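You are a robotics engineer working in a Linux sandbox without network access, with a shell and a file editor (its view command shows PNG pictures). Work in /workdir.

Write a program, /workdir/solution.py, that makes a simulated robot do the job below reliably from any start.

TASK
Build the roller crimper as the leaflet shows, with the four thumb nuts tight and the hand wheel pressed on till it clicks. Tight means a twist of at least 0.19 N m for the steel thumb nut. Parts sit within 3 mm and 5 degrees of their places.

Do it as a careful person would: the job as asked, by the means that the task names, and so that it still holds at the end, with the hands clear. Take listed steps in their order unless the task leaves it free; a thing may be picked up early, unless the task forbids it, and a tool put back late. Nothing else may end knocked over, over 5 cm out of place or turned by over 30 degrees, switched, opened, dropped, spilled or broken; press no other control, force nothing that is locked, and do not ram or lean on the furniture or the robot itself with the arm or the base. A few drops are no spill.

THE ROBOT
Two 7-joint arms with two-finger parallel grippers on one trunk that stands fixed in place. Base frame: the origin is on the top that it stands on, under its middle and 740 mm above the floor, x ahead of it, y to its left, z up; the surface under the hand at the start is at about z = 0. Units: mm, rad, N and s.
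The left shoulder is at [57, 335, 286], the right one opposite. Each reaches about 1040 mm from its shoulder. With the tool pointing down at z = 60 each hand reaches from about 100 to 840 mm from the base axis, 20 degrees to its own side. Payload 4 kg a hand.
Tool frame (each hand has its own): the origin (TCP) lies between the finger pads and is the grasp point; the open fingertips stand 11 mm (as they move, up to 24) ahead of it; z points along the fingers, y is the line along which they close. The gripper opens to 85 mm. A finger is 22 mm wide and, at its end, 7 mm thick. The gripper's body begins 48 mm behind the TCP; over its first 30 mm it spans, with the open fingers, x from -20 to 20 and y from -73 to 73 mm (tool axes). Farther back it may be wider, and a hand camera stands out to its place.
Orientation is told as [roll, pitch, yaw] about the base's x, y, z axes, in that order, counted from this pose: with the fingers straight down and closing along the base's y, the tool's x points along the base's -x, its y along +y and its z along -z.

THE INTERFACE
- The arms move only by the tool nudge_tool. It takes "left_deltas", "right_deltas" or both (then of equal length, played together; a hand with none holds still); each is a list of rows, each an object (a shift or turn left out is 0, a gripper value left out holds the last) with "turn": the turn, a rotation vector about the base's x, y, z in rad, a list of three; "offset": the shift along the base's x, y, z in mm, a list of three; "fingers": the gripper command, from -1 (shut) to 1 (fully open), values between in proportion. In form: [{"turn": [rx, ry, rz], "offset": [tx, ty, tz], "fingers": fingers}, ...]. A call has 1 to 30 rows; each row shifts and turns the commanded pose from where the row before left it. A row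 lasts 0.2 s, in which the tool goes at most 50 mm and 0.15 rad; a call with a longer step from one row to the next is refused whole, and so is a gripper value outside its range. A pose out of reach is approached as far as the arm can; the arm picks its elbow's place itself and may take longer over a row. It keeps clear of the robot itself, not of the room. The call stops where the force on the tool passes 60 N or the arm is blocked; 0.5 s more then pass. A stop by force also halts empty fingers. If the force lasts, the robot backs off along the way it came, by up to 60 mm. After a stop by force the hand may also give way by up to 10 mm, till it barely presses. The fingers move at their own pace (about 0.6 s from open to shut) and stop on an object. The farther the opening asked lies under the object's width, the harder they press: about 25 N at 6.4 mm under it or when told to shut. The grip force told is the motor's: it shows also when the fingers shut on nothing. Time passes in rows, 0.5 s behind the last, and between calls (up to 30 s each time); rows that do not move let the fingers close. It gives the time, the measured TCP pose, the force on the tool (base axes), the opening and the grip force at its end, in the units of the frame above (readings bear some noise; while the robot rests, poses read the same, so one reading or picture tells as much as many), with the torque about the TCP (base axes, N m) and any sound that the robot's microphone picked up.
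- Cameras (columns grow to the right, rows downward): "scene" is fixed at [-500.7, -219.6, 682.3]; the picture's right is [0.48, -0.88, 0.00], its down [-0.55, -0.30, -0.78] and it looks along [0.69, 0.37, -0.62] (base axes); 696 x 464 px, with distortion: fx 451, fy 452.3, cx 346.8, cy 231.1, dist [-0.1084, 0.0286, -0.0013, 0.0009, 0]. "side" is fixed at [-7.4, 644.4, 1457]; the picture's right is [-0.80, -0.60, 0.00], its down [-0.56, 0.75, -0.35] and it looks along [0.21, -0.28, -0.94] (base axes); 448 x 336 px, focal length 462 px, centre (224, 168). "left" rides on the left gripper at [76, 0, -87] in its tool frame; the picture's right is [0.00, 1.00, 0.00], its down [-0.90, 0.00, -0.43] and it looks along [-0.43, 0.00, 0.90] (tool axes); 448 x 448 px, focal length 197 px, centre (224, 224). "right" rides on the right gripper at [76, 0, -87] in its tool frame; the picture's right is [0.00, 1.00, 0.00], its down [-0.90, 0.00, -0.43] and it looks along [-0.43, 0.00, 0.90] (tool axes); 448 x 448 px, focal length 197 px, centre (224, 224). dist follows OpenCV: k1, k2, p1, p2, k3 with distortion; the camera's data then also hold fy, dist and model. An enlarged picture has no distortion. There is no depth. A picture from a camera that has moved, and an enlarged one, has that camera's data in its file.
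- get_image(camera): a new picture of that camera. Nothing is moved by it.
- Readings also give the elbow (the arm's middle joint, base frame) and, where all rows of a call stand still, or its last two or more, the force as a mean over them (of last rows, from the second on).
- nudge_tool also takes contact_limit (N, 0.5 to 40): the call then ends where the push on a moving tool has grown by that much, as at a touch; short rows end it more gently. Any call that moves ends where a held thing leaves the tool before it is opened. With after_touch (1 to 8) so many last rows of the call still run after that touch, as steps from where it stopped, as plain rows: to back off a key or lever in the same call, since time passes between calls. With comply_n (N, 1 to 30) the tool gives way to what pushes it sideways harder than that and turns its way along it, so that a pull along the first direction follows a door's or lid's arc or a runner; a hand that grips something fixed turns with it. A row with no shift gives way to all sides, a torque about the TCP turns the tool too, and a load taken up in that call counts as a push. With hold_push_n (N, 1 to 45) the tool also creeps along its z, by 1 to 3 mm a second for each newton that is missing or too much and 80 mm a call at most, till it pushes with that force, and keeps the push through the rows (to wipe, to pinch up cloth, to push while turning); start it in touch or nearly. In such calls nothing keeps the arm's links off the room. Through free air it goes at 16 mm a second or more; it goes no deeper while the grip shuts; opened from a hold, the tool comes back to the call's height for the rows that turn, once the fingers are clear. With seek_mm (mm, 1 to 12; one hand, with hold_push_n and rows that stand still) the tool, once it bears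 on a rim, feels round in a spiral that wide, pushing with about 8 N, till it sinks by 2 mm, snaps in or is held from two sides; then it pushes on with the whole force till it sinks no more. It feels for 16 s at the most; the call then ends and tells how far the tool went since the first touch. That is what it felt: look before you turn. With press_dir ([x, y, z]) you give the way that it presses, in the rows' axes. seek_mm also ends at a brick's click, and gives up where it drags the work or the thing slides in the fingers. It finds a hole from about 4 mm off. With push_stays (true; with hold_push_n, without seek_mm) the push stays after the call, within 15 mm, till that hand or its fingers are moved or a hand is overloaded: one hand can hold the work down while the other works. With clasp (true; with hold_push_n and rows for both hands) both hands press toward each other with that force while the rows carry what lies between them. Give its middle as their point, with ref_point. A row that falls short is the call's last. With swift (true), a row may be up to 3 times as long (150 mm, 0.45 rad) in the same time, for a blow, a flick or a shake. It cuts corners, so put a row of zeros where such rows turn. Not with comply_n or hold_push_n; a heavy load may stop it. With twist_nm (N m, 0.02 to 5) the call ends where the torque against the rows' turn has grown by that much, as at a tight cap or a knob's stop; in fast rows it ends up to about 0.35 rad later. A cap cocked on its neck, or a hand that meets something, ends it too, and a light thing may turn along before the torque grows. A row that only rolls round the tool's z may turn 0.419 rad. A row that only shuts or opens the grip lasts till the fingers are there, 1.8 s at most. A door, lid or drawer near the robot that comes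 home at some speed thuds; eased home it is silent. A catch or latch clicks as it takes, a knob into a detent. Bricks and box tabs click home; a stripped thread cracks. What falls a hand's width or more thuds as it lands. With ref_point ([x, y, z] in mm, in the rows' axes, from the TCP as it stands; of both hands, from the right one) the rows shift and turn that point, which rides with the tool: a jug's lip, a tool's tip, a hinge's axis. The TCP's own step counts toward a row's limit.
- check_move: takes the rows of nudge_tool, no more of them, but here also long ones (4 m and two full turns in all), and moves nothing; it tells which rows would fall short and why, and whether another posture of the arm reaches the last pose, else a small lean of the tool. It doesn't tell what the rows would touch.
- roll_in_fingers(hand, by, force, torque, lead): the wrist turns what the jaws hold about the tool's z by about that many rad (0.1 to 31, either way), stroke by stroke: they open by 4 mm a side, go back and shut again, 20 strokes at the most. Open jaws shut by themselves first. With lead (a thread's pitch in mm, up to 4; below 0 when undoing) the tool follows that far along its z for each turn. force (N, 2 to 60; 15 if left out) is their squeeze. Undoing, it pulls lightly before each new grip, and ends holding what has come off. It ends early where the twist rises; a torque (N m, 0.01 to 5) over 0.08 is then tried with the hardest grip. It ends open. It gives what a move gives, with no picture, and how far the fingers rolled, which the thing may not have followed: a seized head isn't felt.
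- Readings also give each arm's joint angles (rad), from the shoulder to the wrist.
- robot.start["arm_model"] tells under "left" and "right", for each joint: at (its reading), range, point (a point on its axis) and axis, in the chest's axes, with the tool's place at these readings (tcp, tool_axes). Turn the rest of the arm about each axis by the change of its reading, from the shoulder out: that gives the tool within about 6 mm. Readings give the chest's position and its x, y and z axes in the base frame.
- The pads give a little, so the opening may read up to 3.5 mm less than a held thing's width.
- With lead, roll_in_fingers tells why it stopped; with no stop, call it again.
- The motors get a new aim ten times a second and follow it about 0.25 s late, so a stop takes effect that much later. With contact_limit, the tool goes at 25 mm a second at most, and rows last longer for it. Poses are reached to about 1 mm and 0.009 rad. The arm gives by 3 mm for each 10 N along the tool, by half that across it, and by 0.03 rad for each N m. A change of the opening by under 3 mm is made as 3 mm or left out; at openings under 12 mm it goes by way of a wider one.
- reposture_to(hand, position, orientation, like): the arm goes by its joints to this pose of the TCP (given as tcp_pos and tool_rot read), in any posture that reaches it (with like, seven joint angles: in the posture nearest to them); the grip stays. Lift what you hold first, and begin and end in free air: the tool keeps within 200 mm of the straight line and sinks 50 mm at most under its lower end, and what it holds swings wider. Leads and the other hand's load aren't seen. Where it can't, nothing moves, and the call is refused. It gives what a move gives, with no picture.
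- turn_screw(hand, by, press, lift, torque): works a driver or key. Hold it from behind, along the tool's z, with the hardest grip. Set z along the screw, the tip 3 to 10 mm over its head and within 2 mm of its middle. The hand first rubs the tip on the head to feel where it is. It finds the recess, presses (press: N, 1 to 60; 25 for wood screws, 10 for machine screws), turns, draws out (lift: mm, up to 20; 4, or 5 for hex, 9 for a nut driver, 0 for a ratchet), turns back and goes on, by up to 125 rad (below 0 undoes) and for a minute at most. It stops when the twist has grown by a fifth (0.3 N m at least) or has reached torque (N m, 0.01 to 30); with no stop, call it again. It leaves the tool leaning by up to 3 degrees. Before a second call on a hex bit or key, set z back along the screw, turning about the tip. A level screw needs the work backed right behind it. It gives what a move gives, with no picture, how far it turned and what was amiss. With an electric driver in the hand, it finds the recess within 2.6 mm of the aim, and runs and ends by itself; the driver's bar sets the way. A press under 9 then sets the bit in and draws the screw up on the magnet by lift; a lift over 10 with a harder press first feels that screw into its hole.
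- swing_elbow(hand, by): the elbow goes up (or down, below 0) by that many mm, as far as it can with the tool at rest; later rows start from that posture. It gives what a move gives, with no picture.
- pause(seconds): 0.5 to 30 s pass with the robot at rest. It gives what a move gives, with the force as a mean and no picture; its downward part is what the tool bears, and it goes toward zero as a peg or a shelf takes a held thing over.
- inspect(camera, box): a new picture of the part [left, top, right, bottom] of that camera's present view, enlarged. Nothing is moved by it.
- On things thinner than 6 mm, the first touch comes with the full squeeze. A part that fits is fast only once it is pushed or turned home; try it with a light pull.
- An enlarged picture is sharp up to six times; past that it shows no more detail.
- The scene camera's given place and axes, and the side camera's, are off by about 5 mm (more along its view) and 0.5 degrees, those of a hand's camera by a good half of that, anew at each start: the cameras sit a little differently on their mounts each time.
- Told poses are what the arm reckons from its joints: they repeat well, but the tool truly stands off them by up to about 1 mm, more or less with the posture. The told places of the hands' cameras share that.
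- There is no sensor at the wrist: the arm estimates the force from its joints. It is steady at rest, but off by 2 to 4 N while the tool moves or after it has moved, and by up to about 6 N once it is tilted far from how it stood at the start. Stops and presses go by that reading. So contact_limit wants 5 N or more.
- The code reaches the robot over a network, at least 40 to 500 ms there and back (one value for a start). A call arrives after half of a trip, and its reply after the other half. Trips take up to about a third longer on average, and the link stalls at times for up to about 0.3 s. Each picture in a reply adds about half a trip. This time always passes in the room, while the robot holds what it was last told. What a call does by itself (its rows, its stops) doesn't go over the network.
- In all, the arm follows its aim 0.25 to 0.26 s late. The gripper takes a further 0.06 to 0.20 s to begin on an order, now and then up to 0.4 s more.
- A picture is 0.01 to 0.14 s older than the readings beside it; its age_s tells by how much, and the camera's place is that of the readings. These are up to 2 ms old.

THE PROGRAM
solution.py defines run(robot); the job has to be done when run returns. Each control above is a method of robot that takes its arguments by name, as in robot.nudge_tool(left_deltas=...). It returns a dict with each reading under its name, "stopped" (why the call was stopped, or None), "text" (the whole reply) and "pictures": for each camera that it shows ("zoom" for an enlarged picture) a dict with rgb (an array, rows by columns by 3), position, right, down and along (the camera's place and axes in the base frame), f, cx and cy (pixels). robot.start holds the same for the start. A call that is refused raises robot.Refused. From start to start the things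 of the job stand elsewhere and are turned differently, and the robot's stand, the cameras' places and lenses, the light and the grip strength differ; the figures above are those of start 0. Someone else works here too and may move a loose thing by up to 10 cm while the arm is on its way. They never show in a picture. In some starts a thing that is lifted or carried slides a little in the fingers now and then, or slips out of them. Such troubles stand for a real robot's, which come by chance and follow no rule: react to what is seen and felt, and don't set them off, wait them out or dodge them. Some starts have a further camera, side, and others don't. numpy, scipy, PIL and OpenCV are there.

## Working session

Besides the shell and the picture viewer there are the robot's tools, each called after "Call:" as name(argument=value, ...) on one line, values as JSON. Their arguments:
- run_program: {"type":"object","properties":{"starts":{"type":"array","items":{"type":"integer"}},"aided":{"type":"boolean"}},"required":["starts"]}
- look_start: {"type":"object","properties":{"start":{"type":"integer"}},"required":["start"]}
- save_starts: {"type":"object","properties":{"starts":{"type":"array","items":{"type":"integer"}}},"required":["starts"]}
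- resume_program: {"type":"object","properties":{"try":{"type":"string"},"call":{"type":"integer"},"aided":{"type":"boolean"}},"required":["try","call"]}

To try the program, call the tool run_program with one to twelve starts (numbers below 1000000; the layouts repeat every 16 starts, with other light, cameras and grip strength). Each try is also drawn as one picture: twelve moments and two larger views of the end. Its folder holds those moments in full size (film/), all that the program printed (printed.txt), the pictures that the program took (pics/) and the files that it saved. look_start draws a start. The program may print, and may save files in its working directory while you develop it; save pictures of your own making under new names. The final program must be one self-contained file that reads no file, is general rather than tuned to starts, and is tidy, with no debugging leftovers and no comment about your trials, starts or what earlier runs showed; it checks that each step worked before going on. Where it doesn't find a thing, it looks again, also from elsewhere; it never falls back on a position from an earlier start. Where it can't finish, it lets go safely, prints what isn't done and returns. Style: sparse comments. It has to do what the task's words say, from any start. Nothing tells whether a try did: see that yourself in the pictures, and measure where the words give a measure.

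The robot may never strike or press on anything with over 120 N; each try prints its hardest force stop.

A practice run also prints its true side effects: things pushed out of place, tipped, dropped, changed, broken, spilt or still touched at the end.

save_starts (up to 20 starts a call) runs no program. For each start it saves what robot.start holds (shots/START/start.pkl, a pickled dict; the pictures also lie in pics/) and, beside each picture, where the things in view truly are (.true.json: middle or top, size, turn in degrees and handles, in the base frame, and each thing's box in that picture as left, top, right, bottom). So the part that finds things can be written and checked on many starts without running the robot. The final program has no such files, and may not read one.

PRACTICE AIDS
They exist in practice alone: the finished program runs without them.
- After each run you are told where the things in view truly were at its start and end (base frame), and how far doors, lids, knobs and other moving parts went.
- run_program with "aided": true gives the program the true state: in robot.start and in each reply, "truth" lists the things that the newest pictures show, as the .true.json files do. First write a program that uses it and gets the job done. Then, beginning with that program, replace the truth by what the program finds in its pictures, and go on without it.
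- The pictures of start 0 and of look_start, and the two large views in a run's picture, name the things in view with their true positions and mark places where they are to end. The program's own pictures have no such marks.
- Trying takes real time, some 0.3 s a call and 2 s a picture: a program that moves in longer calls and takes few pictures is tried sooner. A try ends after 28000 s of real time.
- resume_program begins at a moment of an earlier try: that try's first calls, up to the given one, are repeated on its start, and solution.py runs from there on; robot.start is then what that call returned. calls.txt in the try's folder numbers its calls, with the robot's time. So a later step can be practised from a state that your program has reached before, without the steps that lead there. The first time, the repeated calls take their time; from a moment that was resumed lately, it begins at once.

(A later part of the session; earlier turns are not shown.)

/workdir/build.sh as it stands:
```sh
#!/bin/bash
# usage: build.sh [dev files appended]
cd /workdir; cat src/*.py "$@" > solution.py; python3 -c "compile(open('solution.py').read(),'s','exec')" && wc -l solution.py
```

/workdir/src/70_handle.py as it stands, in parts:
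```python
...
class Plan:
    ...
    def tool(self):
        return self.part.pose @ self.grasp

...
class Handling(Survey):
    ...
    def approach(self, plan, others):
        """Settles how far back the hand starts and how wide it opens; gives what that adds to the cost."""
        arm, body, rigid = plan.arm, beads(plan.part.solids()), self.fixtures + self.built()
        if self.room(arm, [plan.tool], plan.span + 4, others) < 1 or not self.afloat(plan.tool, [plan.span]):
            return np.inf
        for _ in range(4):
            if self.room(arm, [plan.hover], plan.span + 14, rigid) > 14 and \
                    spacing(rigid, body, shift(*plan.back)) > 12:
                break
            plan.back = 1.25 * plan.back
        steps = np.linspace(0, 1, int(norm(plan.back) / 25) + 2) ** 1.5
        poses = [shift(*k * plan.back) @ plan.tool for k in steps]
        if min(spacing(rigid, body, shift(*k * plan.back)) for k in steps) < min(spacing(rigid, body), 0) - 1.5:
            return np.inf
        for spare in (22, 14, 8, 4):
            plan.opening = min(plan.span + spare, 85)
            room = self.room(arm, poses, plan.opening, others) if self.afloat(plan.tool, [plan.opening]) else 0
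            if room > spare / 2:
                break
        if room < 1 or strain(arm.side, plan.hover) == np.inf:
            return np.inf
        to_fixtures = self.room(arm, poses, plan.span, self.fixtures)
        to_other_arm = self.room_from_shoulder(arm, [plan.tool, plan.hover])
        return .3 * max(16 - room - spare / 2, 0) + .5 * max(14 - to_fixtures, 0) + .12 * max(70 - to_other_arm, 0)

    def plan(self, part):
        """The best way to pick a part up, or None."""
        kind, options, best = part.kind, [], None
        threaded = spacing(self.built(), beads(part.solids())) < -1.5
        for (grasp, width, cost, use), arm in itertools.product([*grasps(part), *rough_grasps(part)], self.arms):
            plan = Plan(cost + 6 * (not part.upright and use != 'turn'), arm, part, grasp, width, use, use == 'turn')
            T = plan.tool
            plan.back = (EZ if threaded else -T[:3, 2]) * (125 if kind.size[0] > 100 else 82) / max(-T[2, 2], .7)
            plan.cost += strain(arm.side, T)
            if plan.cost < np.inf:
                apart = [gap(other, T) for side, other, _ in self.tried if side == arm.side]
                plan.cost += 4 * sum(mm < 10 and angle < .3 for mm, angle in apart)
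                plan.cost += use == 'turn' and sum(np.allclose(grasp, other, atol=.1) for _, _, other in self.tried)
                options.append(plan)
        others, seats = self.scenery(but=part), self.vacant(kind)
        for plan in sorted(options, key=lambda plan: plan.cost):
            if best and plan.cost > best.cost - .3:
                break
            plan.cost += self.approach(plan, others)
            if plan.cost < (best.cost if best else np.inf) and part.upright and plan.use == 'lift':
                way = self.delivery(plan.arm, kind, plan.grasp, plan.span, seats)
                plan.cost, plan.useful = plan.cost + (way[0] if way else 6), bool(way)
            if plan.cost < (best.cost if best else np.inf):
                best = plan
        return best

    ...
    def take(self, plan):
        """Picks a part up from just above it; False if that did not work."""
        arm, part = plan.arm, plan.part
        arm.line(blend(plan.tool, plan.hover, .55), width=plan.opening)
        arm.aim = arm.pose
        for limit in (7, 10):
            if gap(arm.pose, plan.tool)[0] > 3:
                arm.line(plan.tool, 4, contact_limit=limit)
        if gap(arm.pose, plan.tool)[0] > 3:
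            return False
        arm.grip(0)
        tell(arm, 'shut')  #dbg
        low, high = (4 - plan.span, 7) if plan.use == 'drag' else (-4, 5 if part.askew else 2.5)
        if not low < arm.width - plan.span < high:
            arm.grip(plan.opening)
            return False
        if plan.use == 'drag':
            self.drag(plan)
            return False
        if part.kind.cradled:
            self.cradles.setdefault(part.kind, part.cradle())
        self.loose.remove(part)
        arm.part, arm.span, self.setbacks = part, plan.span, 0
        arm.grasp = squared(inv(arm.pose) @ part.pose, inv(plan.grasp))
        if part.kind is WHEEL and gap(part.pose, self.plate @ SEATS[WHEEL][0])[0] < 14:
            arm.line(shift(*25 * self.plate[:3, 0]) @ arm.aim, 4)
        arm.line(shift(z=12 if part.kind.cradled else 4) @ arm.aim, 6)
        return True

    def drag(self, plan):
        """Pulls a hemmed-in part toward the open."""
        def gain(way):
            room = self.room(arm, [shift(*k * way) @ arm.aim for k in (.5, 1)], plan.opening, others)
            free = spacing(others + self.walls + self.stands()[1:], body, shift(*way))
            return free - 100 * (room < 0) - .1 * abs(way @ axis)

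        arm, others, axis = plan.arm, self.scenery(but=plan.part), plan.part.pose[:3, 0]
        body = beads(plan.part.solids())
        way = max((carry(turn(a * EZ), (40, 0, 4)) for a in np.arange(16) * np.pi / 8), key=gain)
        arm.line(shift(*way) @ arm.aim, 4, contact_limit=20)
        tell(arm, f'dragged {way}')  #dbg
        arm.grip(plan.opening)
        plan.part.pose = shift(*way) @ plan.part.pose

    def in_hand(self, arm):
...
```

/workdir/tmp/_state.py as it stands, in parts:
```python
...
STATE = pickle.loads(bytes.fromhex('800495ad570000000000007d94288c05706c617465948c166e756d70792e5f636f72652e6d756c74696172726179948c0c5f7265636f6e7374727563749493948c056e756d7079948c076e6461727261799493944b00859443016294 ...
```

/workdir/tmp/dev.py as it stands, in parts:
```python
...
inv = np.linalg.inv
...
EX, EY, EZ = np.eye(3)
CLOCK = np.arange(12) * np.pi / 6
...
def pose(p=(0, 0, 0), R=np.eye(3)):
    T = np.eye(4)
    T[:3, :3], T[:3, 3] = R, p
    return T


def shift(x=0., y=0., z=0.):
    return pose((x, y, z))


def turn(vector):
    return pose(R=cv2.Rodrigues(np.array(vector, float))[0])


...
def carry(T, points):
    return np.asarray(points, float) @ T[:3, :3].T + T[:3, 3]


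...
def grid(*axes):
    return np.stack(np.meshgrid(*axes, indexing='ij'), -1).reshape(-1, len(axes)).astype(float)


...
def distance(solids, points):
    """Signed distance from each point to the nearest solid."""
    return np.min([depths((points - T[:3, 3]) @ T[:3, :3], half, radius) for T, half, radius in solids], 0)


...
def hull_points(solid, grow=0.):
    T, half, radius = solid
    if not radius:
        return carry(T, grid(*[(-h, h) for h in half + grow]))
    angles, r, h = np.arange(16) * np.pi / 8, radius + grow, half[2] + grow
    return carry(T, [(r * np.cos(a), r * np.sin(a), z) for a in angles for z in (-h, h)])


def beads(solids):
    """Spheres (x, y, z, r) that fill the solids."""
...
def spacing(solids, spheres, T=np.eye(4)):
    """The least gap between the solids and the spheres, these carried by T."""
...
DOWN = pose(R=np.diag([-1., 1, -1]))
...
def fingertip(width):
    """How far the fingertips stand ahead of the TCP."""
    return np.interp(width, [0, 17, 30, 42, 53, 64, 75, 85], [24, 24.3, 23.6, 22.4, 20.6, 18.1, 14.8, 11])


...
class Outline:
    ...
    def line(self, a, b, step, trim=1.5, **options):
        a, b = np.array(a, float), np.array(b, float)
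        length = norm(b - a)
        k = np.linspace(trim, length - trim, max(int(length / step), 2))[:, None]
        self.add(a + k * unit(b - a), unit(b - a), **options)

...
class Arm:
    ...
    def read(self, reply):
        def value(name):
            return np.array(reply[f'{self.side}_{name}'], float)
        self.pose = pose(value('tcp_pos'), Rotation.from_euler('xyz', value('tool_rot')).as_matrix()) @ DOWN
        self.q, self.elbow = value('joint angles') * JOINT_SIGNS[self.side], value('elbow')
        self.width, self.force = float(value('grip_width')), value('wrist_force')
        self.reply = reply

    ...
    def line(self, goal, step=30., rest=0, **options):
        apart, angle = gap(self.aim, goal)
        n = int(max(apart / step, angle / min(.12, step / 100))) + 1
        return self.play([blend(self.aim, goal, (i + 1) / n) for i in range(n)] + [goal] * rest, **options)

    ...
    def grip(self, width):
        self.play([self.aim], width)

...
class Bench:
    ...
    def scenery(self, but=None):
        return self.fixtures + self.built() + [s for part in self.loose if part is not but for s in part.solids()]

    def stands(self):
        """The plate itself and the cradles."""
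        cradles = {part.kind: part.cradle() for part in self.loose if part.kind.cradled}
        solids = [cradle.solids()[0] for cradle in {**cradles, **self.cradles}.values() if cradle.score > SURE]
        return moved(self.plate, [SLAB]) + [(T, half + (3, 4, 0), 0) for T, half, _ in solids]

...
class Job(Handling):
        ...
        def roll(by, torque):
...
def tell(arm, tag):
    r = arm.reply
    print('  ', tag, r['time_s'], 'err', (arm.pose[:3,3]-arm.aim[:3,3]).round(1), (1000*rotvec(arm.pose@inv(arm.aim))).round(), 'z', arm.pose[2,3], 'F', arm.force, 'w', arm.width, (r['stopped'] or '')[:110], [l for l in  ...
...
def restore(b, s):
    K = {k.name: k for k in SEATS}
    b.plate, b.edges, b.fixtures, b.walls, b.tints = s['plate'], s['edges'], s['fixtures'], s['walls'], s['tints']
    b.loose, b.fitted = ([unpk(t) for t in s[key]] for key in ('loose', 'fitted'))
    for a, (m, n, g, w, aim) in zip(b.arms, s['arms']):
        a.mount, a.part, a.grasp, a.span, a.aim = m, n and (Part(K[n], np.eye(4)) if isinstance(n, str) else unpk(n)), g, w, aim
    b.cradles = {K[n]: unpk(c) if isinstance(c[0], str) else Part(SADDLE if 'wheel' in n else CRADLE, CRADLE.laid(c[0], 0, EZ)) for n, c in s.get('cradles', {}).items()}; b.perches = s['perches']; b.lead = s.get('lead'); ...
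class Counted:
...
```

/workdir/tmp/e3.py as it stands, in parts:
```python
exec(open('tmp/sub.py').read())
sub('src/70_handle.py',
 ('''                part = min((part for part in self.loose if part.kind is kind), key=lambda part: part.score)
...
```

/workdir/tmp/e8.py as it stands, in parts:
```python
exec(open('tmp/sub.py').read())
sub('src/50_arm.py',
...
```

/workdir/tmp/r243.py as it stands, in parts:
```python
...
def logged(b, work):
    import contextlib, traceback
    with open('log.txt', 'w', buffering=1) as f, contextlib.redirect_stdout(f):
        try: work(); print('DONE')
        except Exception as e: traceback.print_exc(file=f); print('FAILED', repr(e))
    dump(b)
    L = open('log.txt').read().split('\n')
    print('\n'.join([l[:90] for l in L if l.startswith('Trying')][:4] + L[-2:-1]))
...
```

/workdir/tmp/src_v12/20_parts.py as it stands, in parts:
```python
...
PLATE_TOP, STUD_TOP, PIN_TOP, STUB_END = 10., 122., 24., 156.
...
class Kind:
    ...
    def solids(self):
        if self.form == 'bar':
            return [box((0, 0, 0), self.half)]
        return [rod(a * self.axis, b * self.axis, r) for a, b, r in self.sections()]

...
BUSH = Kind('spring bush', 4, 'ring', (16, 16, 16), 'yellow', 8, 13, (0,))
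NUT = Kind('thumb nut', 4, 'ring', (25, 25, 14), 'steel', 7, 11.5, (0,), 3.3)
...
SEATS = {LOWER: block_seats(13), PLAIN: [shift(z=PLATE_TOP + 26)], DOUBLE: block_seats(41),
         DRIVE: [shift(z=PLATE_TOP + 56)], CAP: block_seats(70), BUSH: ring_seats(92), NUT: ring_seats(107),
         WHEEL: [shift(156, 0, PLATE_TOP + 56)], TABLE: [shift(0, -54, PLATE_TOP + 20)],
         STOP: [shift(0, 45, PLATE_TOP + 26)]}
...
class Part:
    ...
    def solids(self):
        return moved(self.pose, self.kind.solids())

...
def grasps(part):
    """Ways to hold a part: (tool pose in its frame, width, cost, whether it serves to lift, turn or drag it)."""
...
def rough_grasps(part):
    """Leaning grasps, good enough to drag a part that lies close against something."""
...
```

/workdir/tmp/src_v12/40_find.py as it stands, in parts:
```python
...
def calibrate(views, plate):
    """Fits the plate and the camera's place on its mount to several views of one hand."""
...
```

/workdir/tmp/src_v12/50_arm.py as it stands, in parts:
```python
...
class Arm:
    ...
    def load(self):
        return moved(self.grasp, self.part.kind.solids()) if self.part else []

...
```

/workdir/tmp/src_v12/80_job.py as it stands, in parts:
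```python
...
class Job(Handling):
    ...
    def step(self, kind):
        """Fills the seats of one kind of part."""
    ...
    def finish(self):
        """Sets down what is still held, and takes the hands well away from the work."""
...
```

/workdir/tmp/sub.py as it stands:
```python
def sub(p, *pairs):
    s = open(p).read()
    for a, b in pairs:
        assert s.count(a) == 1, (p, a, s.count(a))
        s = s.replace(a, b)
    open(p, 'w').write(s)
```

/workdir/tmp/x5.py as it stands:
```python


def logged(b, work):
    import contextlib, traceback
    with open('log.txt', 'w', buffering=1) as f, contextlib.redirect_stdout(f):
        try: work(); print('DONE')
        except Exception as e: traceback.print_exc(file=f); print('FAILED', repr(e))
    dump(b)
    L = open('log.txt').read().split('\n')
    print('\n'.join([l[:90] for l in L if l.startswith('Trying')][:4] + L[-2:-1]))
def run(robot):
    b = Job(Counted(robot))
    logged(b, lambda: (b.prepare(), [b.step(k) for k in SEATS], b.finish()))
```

View /workdir/tmp/a.png

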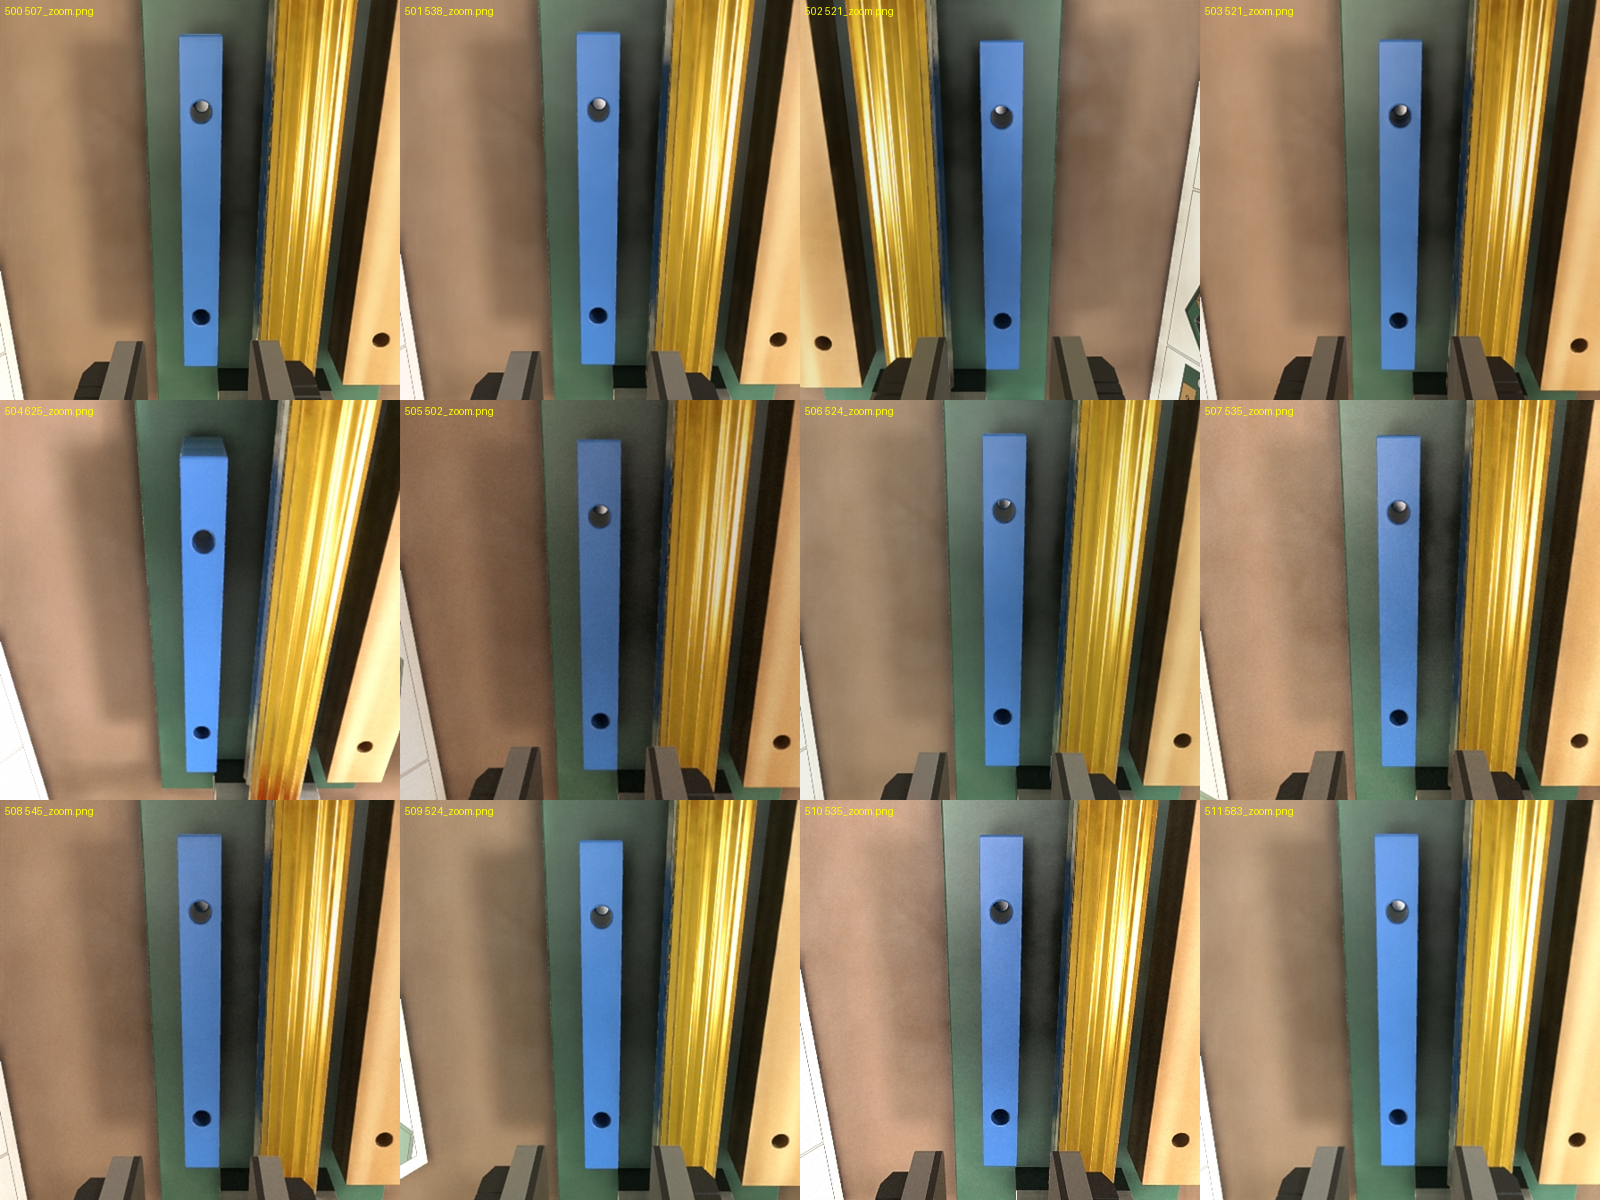

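View /workdir/tmp/b.png

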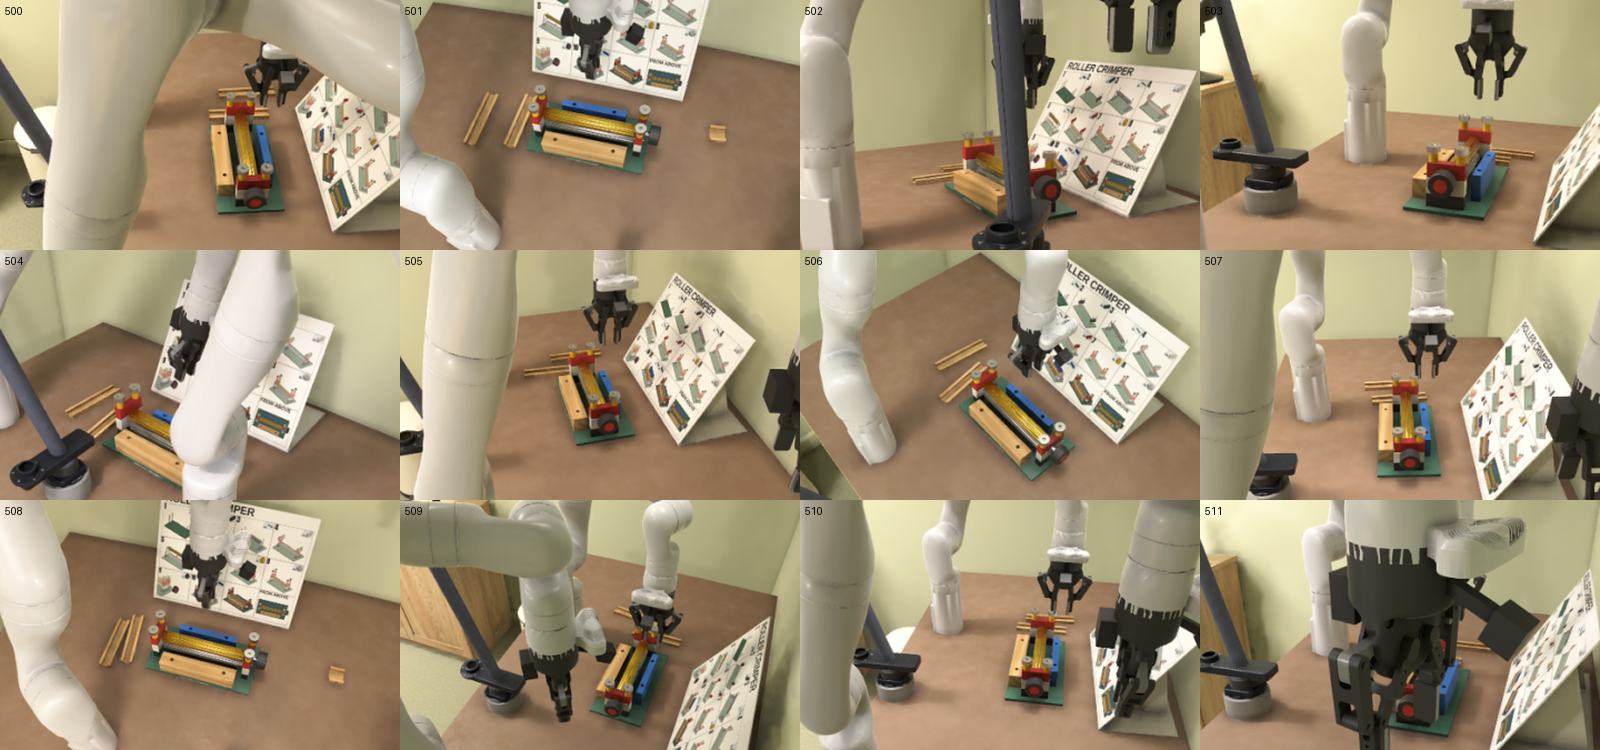

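```bash
cd /workdir && cat tmp/dbg.py tmp/x6.py resume.sh; for d in runs/07*; do s=${d##*start}; [ -f $d/states.pkl ] && [ $((s%16)) = 3 ] && echo $d; done; for d in runs/06*; do s=${d##*start}; [ -f $d/states.pkl ] && [ $((s%16)) = 3 ] && echo $d; done; grep -n "CLOCK =" src/*.py; awk 'NR>=195 && NR<=262' runs/076_start419/calls.txt | tr '\n' ';'
```

```text
import pickle, time
np.set_printoptions(suppress=True, precision=2, linewidth=170)
LOG = []
def tell(arm, tag):
    r = arm.reply
    print('  ', tag, r['time_s'], 'err', (arm.pose[:3,3]-arm.aim[:3,3]).round(1), (1000*rotvec(arm.pose@inv(arm.aim))).round(), 'z', arm.pose[2,3], 'F', arm.force, 'w', arm.width, (r['stopped'] or '')[:110], [l for l in r['text'].split('\n') if not l.startswith(('left', 'right', 'chest', 'time', 'stopped'))] or '')
def trace(b, tag, v, kind, T, *info):
    print('  ', tag, len(LOG), *[np.round(i, 2) if not isinstance(i, (str, list)) else i for i in info])
    png = None if LOG and getattr(v, 'logged', None) is not None else cv2.imencode('.png', v.rgb.astype(np.uint8))[1].tobytes()
    if png: v.logged = len(LOG)
    LOG.append(dict(tag=tag, kind=kind and kind.name, T=T, info=info, png=png, src=v.logged, view=dict(told=v.told, pose=v.pose, f=v.f, centre=v.centre, bulge=v.bulge, size=v.size, table=v.table, blind=list(v.blind))))
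def dump(b):
    pickle.dump(LOG, open('log.pkl', 'wb'))
def state(b):
    return dict(plate=b.plate, edges=b.edges, fixtures=list(b.fixtures), walls=b.walls, perches=b.perches, cradles={k.name: pk(s) for k, s in b.cradles.items()}, tints=b.tints,
        arms=[(a.mount, a.part and pk(a.part), a.grasp, a.span, a.aim) for a in b.arms], lead=b.lead, mishaps=list(b.tried),
        loose=[pk(p) for p in b.loose], fitted=[pk(p) for p in b.fitted])
def pk(p): return p.kind.name, p.pose, p.score, p.askew
def unpk(t): return Part({k.name: k for k in [*SEATS, CRADLE, SADDLE]}[t[0]], *t[1:])
def restore(b, s):
    K = {k.name: k for k in SEATS}
    b.plate, b.edges, b.fixtures, b.walls, b.tints = s['plate'], s['edges'], s['fixtures'], s['walls'], s['tints']
    b.loose, b.fitted = ([unpk(t) for t in s[key]] for key in ('loose', 'fitted'))
    for a, (m, n, g, w, aim) in zip(b.arms, s['arms']):
        a.mount, a.part, a.grasp, a.span, a.aim = m, n and (Part(K[n], np.eye(4)) if isinstance(n, str) else unpk(n)), g, w, aim
    b.cradles = {K[n]: unpk(c) if isinstance(c[0], str) else Part(SADDLE if 'wheel' in n else CRADLE, CRADLE.laid(c[0], 0, EZ)) for n, c in s.get('cradles', {}).items()}; b.perches = s['perches']; b.lead = s.get('lead'); b.tried = [(*m, np.eye(4))[:3] for m in s.get('mishaps', [])]
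class Counted:
    def __init__(self, robot, n=0): self.robot, self.n, self.start, self.Refused = robot, n, robot.start, robot.Refused
    def __getattr__(self, name):
        def call(**k):
            self.n += 1
            return getattr(self.robot, name)(**k)
        return call
STATES = {}
def mark(b, tag):
    STATES[b.robot.n] = state(b); pickle.dump(STATES, open('states.pkl', 'wb')); print('##', tag, 'call', b.robot.n, 't', max(a.reply['time_s'] for a in b.arms))
CASES = []
def snapshot(b, kind, views, point, source):
    CASES.append(dict(kind=kind.name, state=state(b), point=point, source=source, truth=None, at=len(LOG),
        views=[dict(png=cv2.imencode('.png', v.rgb.astype(np.uint8))[1].tobytes(), told=v.told, pose=v.pose, f=v.f, centre=v.centre, bulge=v.bulge, size=v.size, table=v.table, blind=list(v.blind)) for v in views]))
    pickle.dump(CASES, open('cases.pkl', 'wb'))


def run(robot):
    b = Job(Counted(robot, CALL)); restore(b, STATE)
    logged(b, lambda: ([b.step(k) for k in SEATS], b.finish()))
#!/bin/bash
# usage: resume.sh run call devfile   -> embeds saved state
cd /workdir; python3 - "$1" "$2" > tmp/_state.py <<'EOP'
import pickle,sys
print("\nCALL = %s\nSTATE = pickle.loads(bytes.fromhex('%s'))"%(sys.argv[2],pickle.dumps(pickle.load(open(f'runs/{sys.argv[1]}/states.pkl','rb'))[int(sys.argv[2])]).hex()))
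EOP
./build.sh tmp/dbg.py tmp/_state.py tmp/x5.py "${@:3}"
runs/062_start243
runs/065_start243
runs/066_start259
src/10_base.py:20:CLOCK = np.arange(12) * np.pi / 6
195 419.8 s nudge_tool;196 419.9 s inspect;197 420.2 s inspect;198 421.2 s nudge_tool;199 425.0 s nudge_tool;200 426.2 s nudge_tool;201 427.8 s nudge_tool;202 427.9 s inspect;203 447.5 s nudge_tool;204 454.4 s nudge_tool;205 456.4 s nudge_tool;206 456.5 s inspect;207 457.7 s nudge_tool;208 460.7 s nudge_tool;209 461.9 s nudge_tool;210 462.8 s nudge_tool;211 464.2 s nudge_tool;212 466.2 s nudge_tool;213 467.3 s nudge_tool;214 467.4 s inspect;215 467.7 s inspect;216 468.6 s nudge_tool;217 471.1 s nudge_tool;218 472.1 s nudge_tool;219 473.3 s nudge_tool;220 473.4 s inspect;221 488.0 s nudge_tool;222 488.1 s inspect;223 489.2 s nudge_tool;224 492.2 s nudge_tool;225 493.5 s nudge_tool;226 494.3 s nudge_tool;227 495.7 s nudge_tool;228 498.4 s nudge_tool;229 499.4 s nudge_tool;230 499.5 s inspect;231 499.8 s inspect;232 500.8 s nudge_tool;233 503.2 s nudge_tool;234 504.2 s nudge_tool;235 505.4 s nudge_tool;236 505.5 s inspect;237 518.9 s nudge_tool;238 523.3 s nudge_tool;239 523.4 s inspect;240 524.6 s nudge_tool;241 527.6 s nudge_tool;242 528.8 s nudge_tool;243 529.6 s nudge_tool;244 531.0 s nudge_tool;245 537.9 s nudge_tool;246 541.3 s nudge_tool;247 542.3 s nudge_tool;248 542.4 s inspect;249 542.7 s inspect;250 543.7 s nudge_tool;251 546.1 s nudge_tool;252 547.1 s nudge_tool;253 548.4 s nudge_tool;254 548.5 s inspect;255 561.5 s nudge_tool;256 563.6 s swing_elbow;257 570.6 s nudge_tool;258 575.7 s nudge_tool;259 577.9 s swing_elbow;260 578.0 s inspect;261 579.1 s nudge_tool;262 582.3 s nudge_tool;
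```

```bash
cd /workdir && cat tmp/x5.py; awk 'NR>=262 && NR<=300' runs/076_start419/calls.txt | tr '\n' ';'; echo; grep '^##' runs/066_start259/log.txt | head -20; python3 - <<'E'
import pickle, numpy as np
S=pickle.load(open('runs/066_start259/states.pkl','rb'))
k=[int(l.split()[4]) for l in open('runs/066_start259/log.txt') if l.startswith('## spring')][0]
s=S[k]; print(k, s['plate'].round(2)); print([(t[0],t[1][:3,3].round()) for t in s['loose']]); print([t[0] for t in s['fitted']]); print(list(s['cradles']))
E
```

```text
def logged(b, work):
    import contextlib, traceback
    with open('log.txt', 'w', buffering=1) as f, contextlib.redirect_stdout(f):
        try: work(); print('DONE')
        except Exception as e: traceback.print_exc(file=f); print('FAILED', repr(e))
    dump(b)
    L = open('log.txt').read().split('\n')
    print('\n'.join([l[:90] for l in L if l.startswith('Trying')][:4] + L[-2:-1]))
def run(robot):
    b = Job(Counted(robot))
    logged(b, lambda: (b.prepare(), [b.step(k) for k in SEATS], b.finish()))
262 582.3 s nudge_tool;263 583.3 s nudge_tool;264 584.1 s nudge_tool;265 585.6 s nudge_tool;266 592.5 s nudge_tool;267 593.7 s nudge_tool;268 597.7 s nudge_tool;269 597.8 s get_image;270 598.0 s inspect;271 600.6 s nudge_tool;272 600.7 s get_image;273 600.9 s inspect;274 602.9 s nudge_tool;275 604.4 s swing_elbow;276 604.5 s get_image;277 604.8 s inspect;278 613.9 s nudge_tool;279 614.0 s get_image;280 614.2 s inspect;281 618.0 s nudge_tool;282 618.2 s get_image;283 618.4 s inspect;284 621.2 s nudge_tool;285 621.3 s get_image;286 621.5 s inspect;287 627.1 s get_image;288 631.9 s nudge_tool;289 632.0 s get_image;290 632.1 s inspect;291 635.4 s nudge_tool;292 635.5 s get_image;293 635.7 s inspect;294 638.8 s nudge_tool;295 638.9 s get_image;296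 639.2 s inspect;297 644.2 s get_image;298 650.2 s nudge_tool;299 655.3 s nudge_tool;300 655.4 s get_image;
## lower bearing block call 30 t 95.7
## lower bearing block call 47 t 136.6
## lower bearing block call 61 t 174.0
## plain roller call 82 t 225.5
## double bearing block call 106 t 280.4
## double bearing block call 123 t 316.8
## drive roller call 140 t 359.3
## bearing cap call 167 t 416.4
## bearing cap call 175 t 440.0
## bearing cap call 203 t 508.3
## spring bush call 221 t 557.6
## spring bush call 238 t 608.0
## spring bush call 254 t 648.4
## spring bush call 273 t 702.6
## thumb nut call 293 t 765.8
## thumb nut call 325 t 1043.3
## thumb nut call 357 t 1360.5
## thumb nut call 396 t 1711.9
## thumb nut call 431 t 2003.5
## thumb nut call 1084 t 2963.7
221 [[  0.     1.     0.   267.76]
 [ -1.     0.     0.   150.64]
 [  0.     0.     1.     0.  ]
 [  0.     0.     0.     1.  ]]
[('spring bush', array([290., -81.,   8.])), ('thumb nut', array([ 282., -287.,    7.])), ('thumb nut', array([343., -64.,   7.])), ('thumb nut', array([ 246., -131.,    7.])), ('spring bush', array([243., -69.,   8.])), ('spring bush', array([ 458., -166.,    8.])), ('thumb nut', array([  33., -179.,    7.])), ('feed table', array([214., 634.,  20.])), ('spring bush', array([  60., -261.,    8.])), ('hand wheel', array([ 291., -211.,   30.])), ('depth stop', array([113., 496.,  26.]))]
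['lower bearing block', 'lower bearing block', 'plain roller', 'double bearing block', 'double bearing block', 'drive roller', 'bearing cap', 'bearing cap']
['plain roller', 'drive roller']
```

View /workdir/runs/076_start419/film.png

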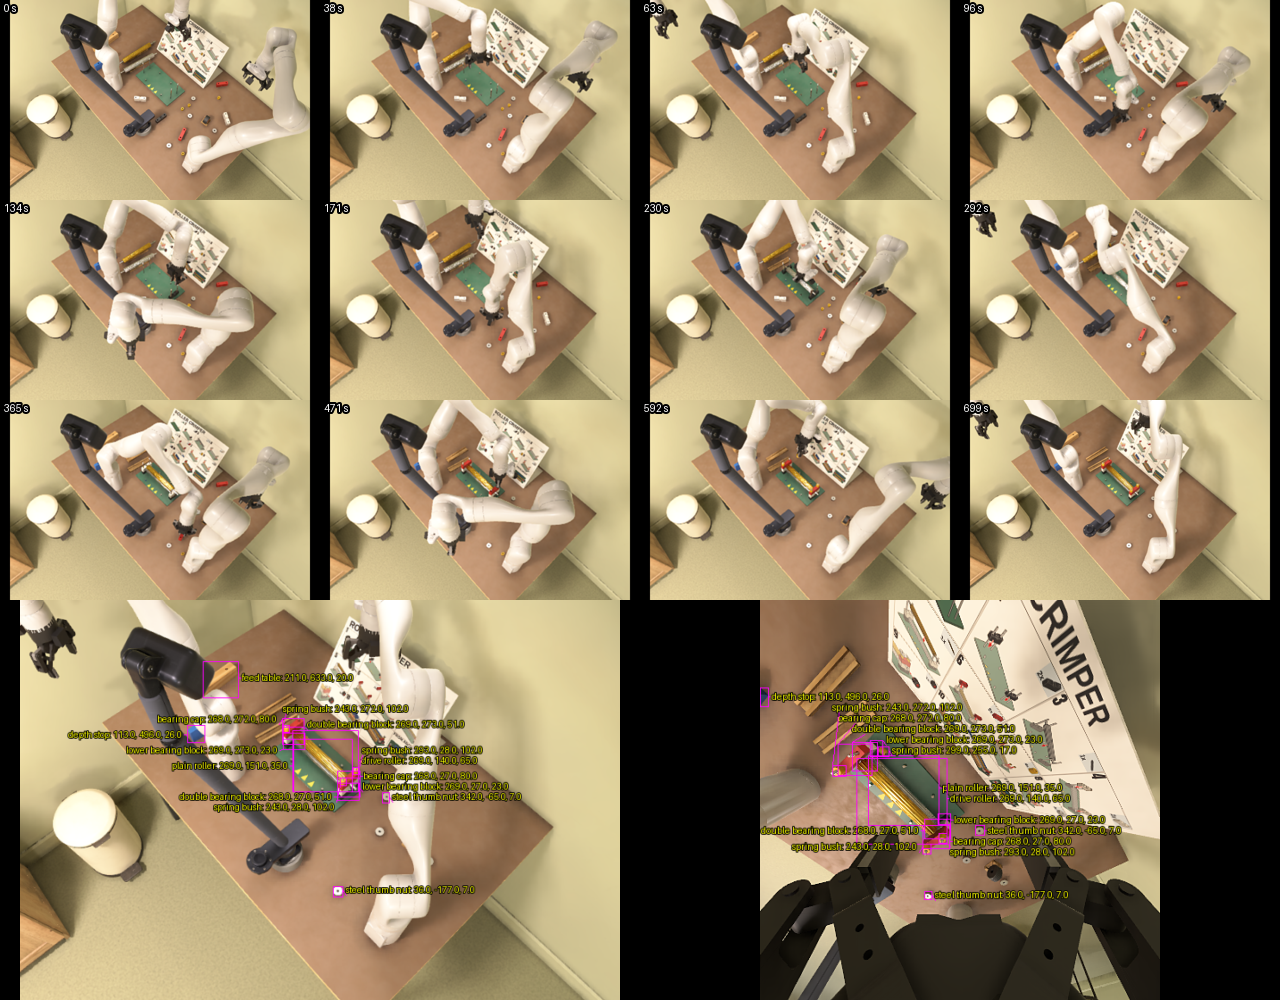

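```bash
cd /workdir && python3 - <<'E'
exec(open('tmp/sub.py').read())
open('src/20_parts.py','a').write('''

def touches(part):
    """Poses in which an edge of the shut fingertips bears on top of a fallen ring, to rake it out of a corner."""
    if part.kind.form == 'ring' and part.kind.rest + 4 < part.pose[2, 3] < 26:
        body, axis = np.vstack([hull_points(solid) for solid in part.solids()]), part.pose[:3, 2]
        top = shift(*part.pose[:2, 3], body[:, 2].max()) @ turn(np.arctan2(axis[1], axis[0]) * EZ)
        for yaw, tilt, quarter, ahead, aside in itertools.product(CLOCK, (.35, .6, .85), range(4), (0, 5), (0, 6, -6)):
            edge = top @ turn(yaw * EZ) @ shift(ahead, aside) @ turn(tilt * EY)
            tip = edge @ shift(-7 if quarter % 2 else -11) @ turn(quarter * np.pi / 2 * EZ) @ DOWN
            cost = 26 + 3 * tilt + .2 * (ahead + abs(aside)) + 6 * abs(edge[:3, 1] @ axis)
            yield inv(part.pose) @ tip @ shift(z=-fingertip(0)), 0, cost, 'rake'
''')
sub('src/70_handle.py',
("""        if min(spacing(rigid, body, shift(*k * plan.back)) for k in steps) < min(spacing(rigid, body), 0) - 1.5:
            return np.inf
        for spare in (22, 14, 8, 4):
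""","""        lifted = min(spacing(rigid, body, shift(*k * plan.back)) for k in steps)
        if plan.span and lifted < min(spacing(rigid, body), 0) - 1.5:
            return np.inf
        for spare in (22, 14, 8, 4) if plan.span else (0,):
"""),
("""        for (grasp, width, cost, use), arm in itertools.product([*grasps(part), *rough_grasps(part)], self.arms):
""","""        holds = [*grasps(part), *rough_grasps(part), *touches(part)]
        for (grasp, width, cost, use), arm in itertools.product(holds, self.arms):
"""),
("""        arm.aim = arm.pose
        for limit in (7, 10):
""","""        arm.aim = arm.pose
        if plan.use == 'rake':
            self.rake(plan)
            return False
        for limit in (7, 10):
"""),
("""            self.drag(plan)
            return False
""","""            self.drag(plan, self.way_out(plan, 4))
            return False
"""),
('''    def drag(self, plan):
        """Pulls a hemmed-in part toward the open."""
        def gain(way):
            room = self.room(arm, [shift(*k * way) @ arm.aim for k in (.5, 1)], plan.opening, others)
            free = spacing(others + self.walls + self.stands()[1:], body, shift(*way))
            return free - 100 * (room < 0) - .1 * abs(way @ axis)

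        arm, others, axis = plan.arm, self.scenery(but=plan.part), plan.part.pose[:3, 0]
        body = beads(plan.part.solids())
        way = max((carry(turn(a * EZ), (40, 0, 4)) for a in np.arange(16) * np.pi / 8), key=gain)
        arm.line(shift(*way) @ arm.aim, 4, contact_limit=20)
        tell(arm, f'dragged {way}')  #dbg
        arm.grip(plan.opening)
        plan.part.pose = shift(*way) @ plan.part.pose
''','''    def way_out(self, plan, lift):
        """The shift that takes a hemmed-in part toward the open; a raked one must slide lengthwise, not roll."""
        def gain(way):
            room = self.room(plan.arm, [shift(*k * way) @ plan.tool for k in (.5, 1)], plan.opening, others)
            free = spacing(others + self.walls + self.stands()[1:], body, shift(*way))
            return free - 100 * (room < 0) + abs(way @ T[:3, 2]) * (plan.use == 'rake') - .1 * abs(way @ T[:3, 0])

        others, body, T = self.scenery(but=plan.part), beads(plan.part.solids()), plan.part.pose
        return max((carry(turn(a * EZ), (40, 0, lift)) for a in np.arange(16) * np.pi / 8), key=gain)

    def drag(self, plan, way):
        plan.arm.line(shift(*way) @ plan.arm.aim, 4, contact_limit=20)
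        tell(plan.arm, f'dragged {way}')  #dbg
        plan.arm.grip(plan.opening)
        plan.part.pose = shift(*way) @ plan.part.pose

    def rake(self, plan):
        """Presses the shut fingertips lightly on a part that they cannot get round, and drags it by that."""
        arm = plan.arm
        if arm.line(shift(z=4) @ plan.tool, 4, contact_limit=10):
            arm.line(shift(z=-3) @ plan.tool, 1, contact_limit=6)
            tell(arm, f'touched {arm.pose[2, 3] - plan.tool[2, 3]:.1f}')  #dbg
            arm.line(shift(z=-1.5) @ arm.aim, 1)
            tell(arm, 'pressed')  #dbg
            self.drag(plan, self.way_out(plan, 0))
            arm.line(shift(z=6) @ arm.aim, 6)
'''))
E
./build.sh tmp/dbg.py && cp solution.py tmp/dev.py && cp tmp/final_v3.py solution.py
cat > tmp/t39.py <<'E'
import time,sys; exec(open('tmp/dev.py').read())
class R:
    Refused=Exception
    start=pickle.load(open('shots/3/start.pkl','rb'))
S=pickle.load(open('runs/066_start259/states.pkl','rb'))
lie=lambda a: turn(a*EZ)@turn(np.pi/2*EY)
cases=[('419',BUSH,shift(-105,31,18)@lie(.15)),('lie X deep',BUSH,shift(-104.5,24,18)@lie(0)),('lie Y',BUSH,shift(-104.5,28,18)@lie(np.pi/2)),
('stand',BUSH,shift(-104.5,26,18)),('nut',NUT,shift(-100,27,17)),('nut ud',NUT,shift(100,-27,17)@turn(np.pi*EX)),('mid lie',BUSH,shift(0,20,18)@lie(0)),
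('front',BUSH,shift(104.5,-29,18)@lie(0)),('outer',BUSH,shift(-139,0,18)@lie(np.pi/2)),('nut mid',NUT,shift(20,-25,17)),('nut outer',NUT,shift(-144,10,17)),('under stub',BUSH,shift(139,0,18))]
for name,kind,T in cases[int(sys.argv[1])::4]:
    b=Job(R); restore(b,S[221]); b.tried=[]
    part=Part(kind,b.plate@T); b.loose.append(part); t=time.time()
    plan=b.plan(part); s=f'{name} {time.time()-t:.1f}s '
    if plan:
        L=inv(b.plate)@plan.tool
        s+=f'{plan.arm.side} {plan.use} {plan.cost:.1f} z {L[:3,2].round(2)} x {L[:3,0].round(2)} op {plan.opening}'
        if plan.use=='rake':
            w=b.way_out(plan,0); part.pose=shift(*w)@part.pose; p2=b.plan(part)
            s+=f' way {(w@b.plate[:3,:3]).round()} then {p2 and (p2.use,round(p2.cost,1))}'
    print(s)
E
nproc; for i in 0 1 2 3; do python3 tmp/t39.py $i & done; wait
```

```text
2381 solution.py
2
lie Y 4.2s 
mid lie 2.4s left lift 13.5 z [ 0.   -0.3  -0.96] x [ 0.    0.96 -0.3 ] op 24.0
nut outer 10.7s right lift 7.0 z [ 0.1  0.  -1. ] x [-1.  -0.  -0.1] op 29.0
419 3.4s left rake 40.4 z [-0.74 -0.11 -0.66] x [-0.15  0.99 -0.  ] op 0 way [15. 37.  0.] then ('lift', np.float64(6.2))
nut 14.3s right rake 33.0 z [-0.28 -0.49 -0.83] x [-0.86  0.5  -0.  ] op 0 way [15. 37.  0.] then ('lift', np.float64(0.4))
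outer 1.2s left lift 15.4 z [ 0.72 -0.   -0.7 ] x [-0.7   0.   -0.72] op 24.0
lie X deep 4.3s 
nut ud 13.9s right rake 39.5 z [ 0.    0.56 -0.83] x [-1.  0.  0.] op 0 way [ -0. -40.   0.] then ('turn', np.float64(2.7))
nut mid 6.7s right lift 6.4 z [ 0.    0.2  -0.98] x [-0.   -0.98 -0.2 ] op 39.0
stand 13.0s 
front 5.7s right rake 46.6 z [ 0.    0.56 -0.83] x [-1.  0.  0.] op 0 way [-40.   0.   0.] then ('lift', np.float64(10.8))
under stub 7.7s left lift 10.5 z [-0.56  0.   -0.83] x [ 0.83 -0.   -0.56] op 24.0
```

```bash
cd /workdir && python3 - <<'E'
exec(open('tmp/sub.py').read())
s=open('src/20_parts.py').read()
s=s[:s.index('def touches(part):')]+'''def touches(part):
    """Poses in which an edge of the shut fingertips bears on a ring that has fallen on the plate, to rake it out."""
    if part.kind.form == 'ring' and PLATE_TOP + 4 < part.pose[2, 3] < PLATE_TOP + 16:
        body, axis = np.vstack([hull_points(solid) for solid in part.solids()]), part.pose[:3, 2]
        top = shift(*part.pose[:2, 3], body[:, 2].max()) @ turn(np.arctan2(axis[1], axis[0]) * EZ)
        for yaw, ahead, aside, quarter in itertools.product(CLOCK, (0, 6), (0, 5, -5, 9.5, -9.5), range(4)):
            edge, (deep, wide) = top @ turn(yaw * EZ) @ shift(ahead, aside), np.roll((11, 7), quarter)
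            if distance(part.solids(), carry(edge, grid([0], np.arange(1 - wide, wide), [-.6]))).min() < 0:
                for tilt in .5, .75, .95:
                    tip = edge @ turn(tilt * EY) @ shift(-deep) @ turn(quarter * np.pi / 2 * EZ) @ DOWN
                    cost = 26 + 3 * tilt + .2 * (ahead + abs(aside)) + 6 * abs(edge[:3, 1] @ axis)
                    yield inv(part.pose) @ tip @ shift(z=-fingertip(0)), 0, cost, 'rake'
'''
open('src/20_parts.py','w').write(s)
sub('src/70_handle.py',("            return free - 100 * (room < 0) + abs(way @ T[:3, 2]) * (plan.use == 'rake') - .1 * abs(way @ T[:3, 0])\n",
"            lengthwise = 2 * abs(way @ T[:3, 2]) if plan.use == 'rake' else -.1 * abs(way @ T[:3, 0])\n            return free + lengthwise - 100 * (min(room, free + 2) < 0)\n"))
E
./build.sh tmp/dbg.py && cp solution.py tmp/dev.py && cp tmp/final_v3.py solution.py; sed -i 's/::4\]/::2]/' tmp/t39.py; for i in 0 1; do python3 tmp/t39.py $i & done; wait
```

```text
2384 solution.py
419 1.7s left rake 40.1 z [-0.67 -0.1  -0.73] x [-0.15  0.99 -0.  ] op 0 way [40. -0.  0.] then ('rake', np.float64(37.9))
lie Y 2.0s left rake 40.9 z [-0.   -0.48 -0.88] x [ 1. -0.  0.] op 0 way [ 0. 40.  0.] then ('lift', np.float64(6.4))
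nut 8.3s right rake 32.9 z [-0.24 -0.41 -0.88] x [-0.86  0.5  -0.  ] op 0 way [15. 37.  0.] then ('lift', np.float64(0.4))
mid lie 1.4s left lift 13.5 z [ 0.   -0.3  -0.96] x [ 0.    0.96 -0.3 ] op 24.0
outer 1.0s left lift 15.4 z [ 0.72 -0.   -0.7 ] x [-0.7   0.   -0.72] op 24.0
nut outer 5.4s right lift 7.0 z [ 0.1  0.  -1. ] x [-1.  -0.  -0.1] op 29.0
lie X deep 2.3s 
stand 7.0s left rake 34.5 z [-0.71 -0.4  -0.58] x [-0.5   0.87 -0.  ] op 0 way [15. 37.  0.] then ('lift', np.float64(0.4))
nut ud 7.9s right rake 39.0 z [ 0.24  0.42 -0.88] x [-0.87  0.5   0.  ] op 0 way [ -0. -40.   0.] then ('turn', np.float64(2.7))
front 3.4s right rake 45.3 z [ 0.24  0.42 -0.88] x [-0.87  0.5   0.  ] op 0 way [-40.   0.   0.] then ('lift', np.float64(10.8))
nut mid 5.9s right lift 6.4 z [ 0.    0.2  -0.98] x [-0.   -0.98 -0.2 ] op 39.0
under stub 6.7s left lift 10.5 z [-0.56  0.   -0.83] x [ 0.83 -0.   -0.56] op 24.0
```

```bash
cd /workdir && cat > tmp/x9.py <<'E'


def run(robot):
    b = Job(Counted(robot, 267)); restore(b, STATE); b.tints = {}; b.tried = []
    for a in b.arms: a.aim = a.pose
    def work():
        b.loose = [p for p in b.loose if p.kind is not BUSH]
        b.fitted += [Part(BUSH, b.plate @ s) for s in SEATS[BUSH] if not (s[0, 3] < 0 and s[1, 3] > 0)]
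        old = b.plate
        for a in b.arms: b.calibrate(a)
        for p in b.fitted: p.pose = b.plate @ inv(old) @ p.pose
        b.lead = carry(b.plate, (-122, 25, 150))
        b.step(BUSH); b.finish()
    logged(b, work)
E
./resume.sh 066_start259 221 tmp/x9.py
```

```text
2414 solution.py
```

Call:
resume_program(try="076_start419", call=268)

```text
start 419: the program ran to its end; ended at 1157 s after 302 calls; force stops 0; side effects: none; picture: runs/078_start419/film.png
truly, at the start (base frame, mm): lower bearing block middle [163.0, -280.0, 13.0], turned 25.0 degrees; lower bearing block middle [113.0, -30.0, 13.0], turned -93.0 degrees; plain roller middle [266.0, 344.0, 23.0], turned -98.0 degrees; double bearing block middle [105.0, 144.0, 15.0], turned -138.0 degrees; double bearing block middle [386.0, -286.0, 15.0], turned -32.0 degrees; drive roller middle [318.0, 417.0, 23.0], turned -93.0 degrees; bearing cap middle [133.0, -181.0, 14.0], turned -69.0 degrees; bearing cap middle [544.0, -116.0, 14.0], turned -123.0 degrees; spring bush middle [291.0, -79.0, 8.0], turned 105.0 degrees; spring bush middle [245.0, -69.0, 8.0], turned -33.0 degrees; spring bush middle [60.0, -260.0, 8.0], turned -76.0 degrees; spring bush middle [460.0, -164.0, 8.0], turned 16.0 degrees; feed table middle [211.0, 633.0, 20.0], turned -177.0 degrees; depth stop middle [113.0, 496.0, 26.0], turned -2.0 degrees; steel thumb nut middle [36.0, -177.0, 7.0], turned 112.0 degrees; steel thumb nut middle [342.0, -65.0, 7.0], turned -98.0 degrees
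truly, at the end (base frame, mm): lower bearing block middle [269.0, 273.0, 23.0], turned -90.0 degrees; lower bearing block middle [269.0, 27.0, 23.0], turned -90.0 degrees; plain roller middle [269.0, 150.0, 35.0], turned 180.0 degrees; double bearing block middle [269.0, 273.0, 51.0], turned 90.0 degrees; double bearing block middle [268.0, 27.0, 51.0], turned -90.0 degrees; drive roller middle [268.0, 137.0, 65.0], turned 180.0 degrees; bearing cap middle [268.0, 27.0, 80.0], turned -90.0 degrees; bearing cap middle [268.0, 273.0, 80.0], turned 90.0 degrees; spring bush middle [293.0, 28.0, 102.0], turned 114.0 degrees; spring bush middle [243.0, 272.0, 102.0], turned -2.0 degrees; spring bush middle [293.0, 272.0, 102.0], turned 44.0 degrees; spring bush middle [243.0, 28.0, 102.0], turned 9.0 degrees; feed table middle [211.0, 633.0, 20.0], turned -177.0 degrees; depth stop middle [113.0, 496.0, 26.0], turned -2.0 degrees; steel thumb nut middle [36.0, -177.0, 7.0], turned 112.0 degrees; steel thumb nut middle [342.0, -65.0, 7.0], turned -98.0 degrees
Trying again: the spring bush could not be picked up where it lay.
Trying again: the spring bush could not be picked up where it lay.
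Trying again: the spring bush could not be picked up where it lay.
Trying again: the spring bush could not be picked up where it lay.
DONE
```

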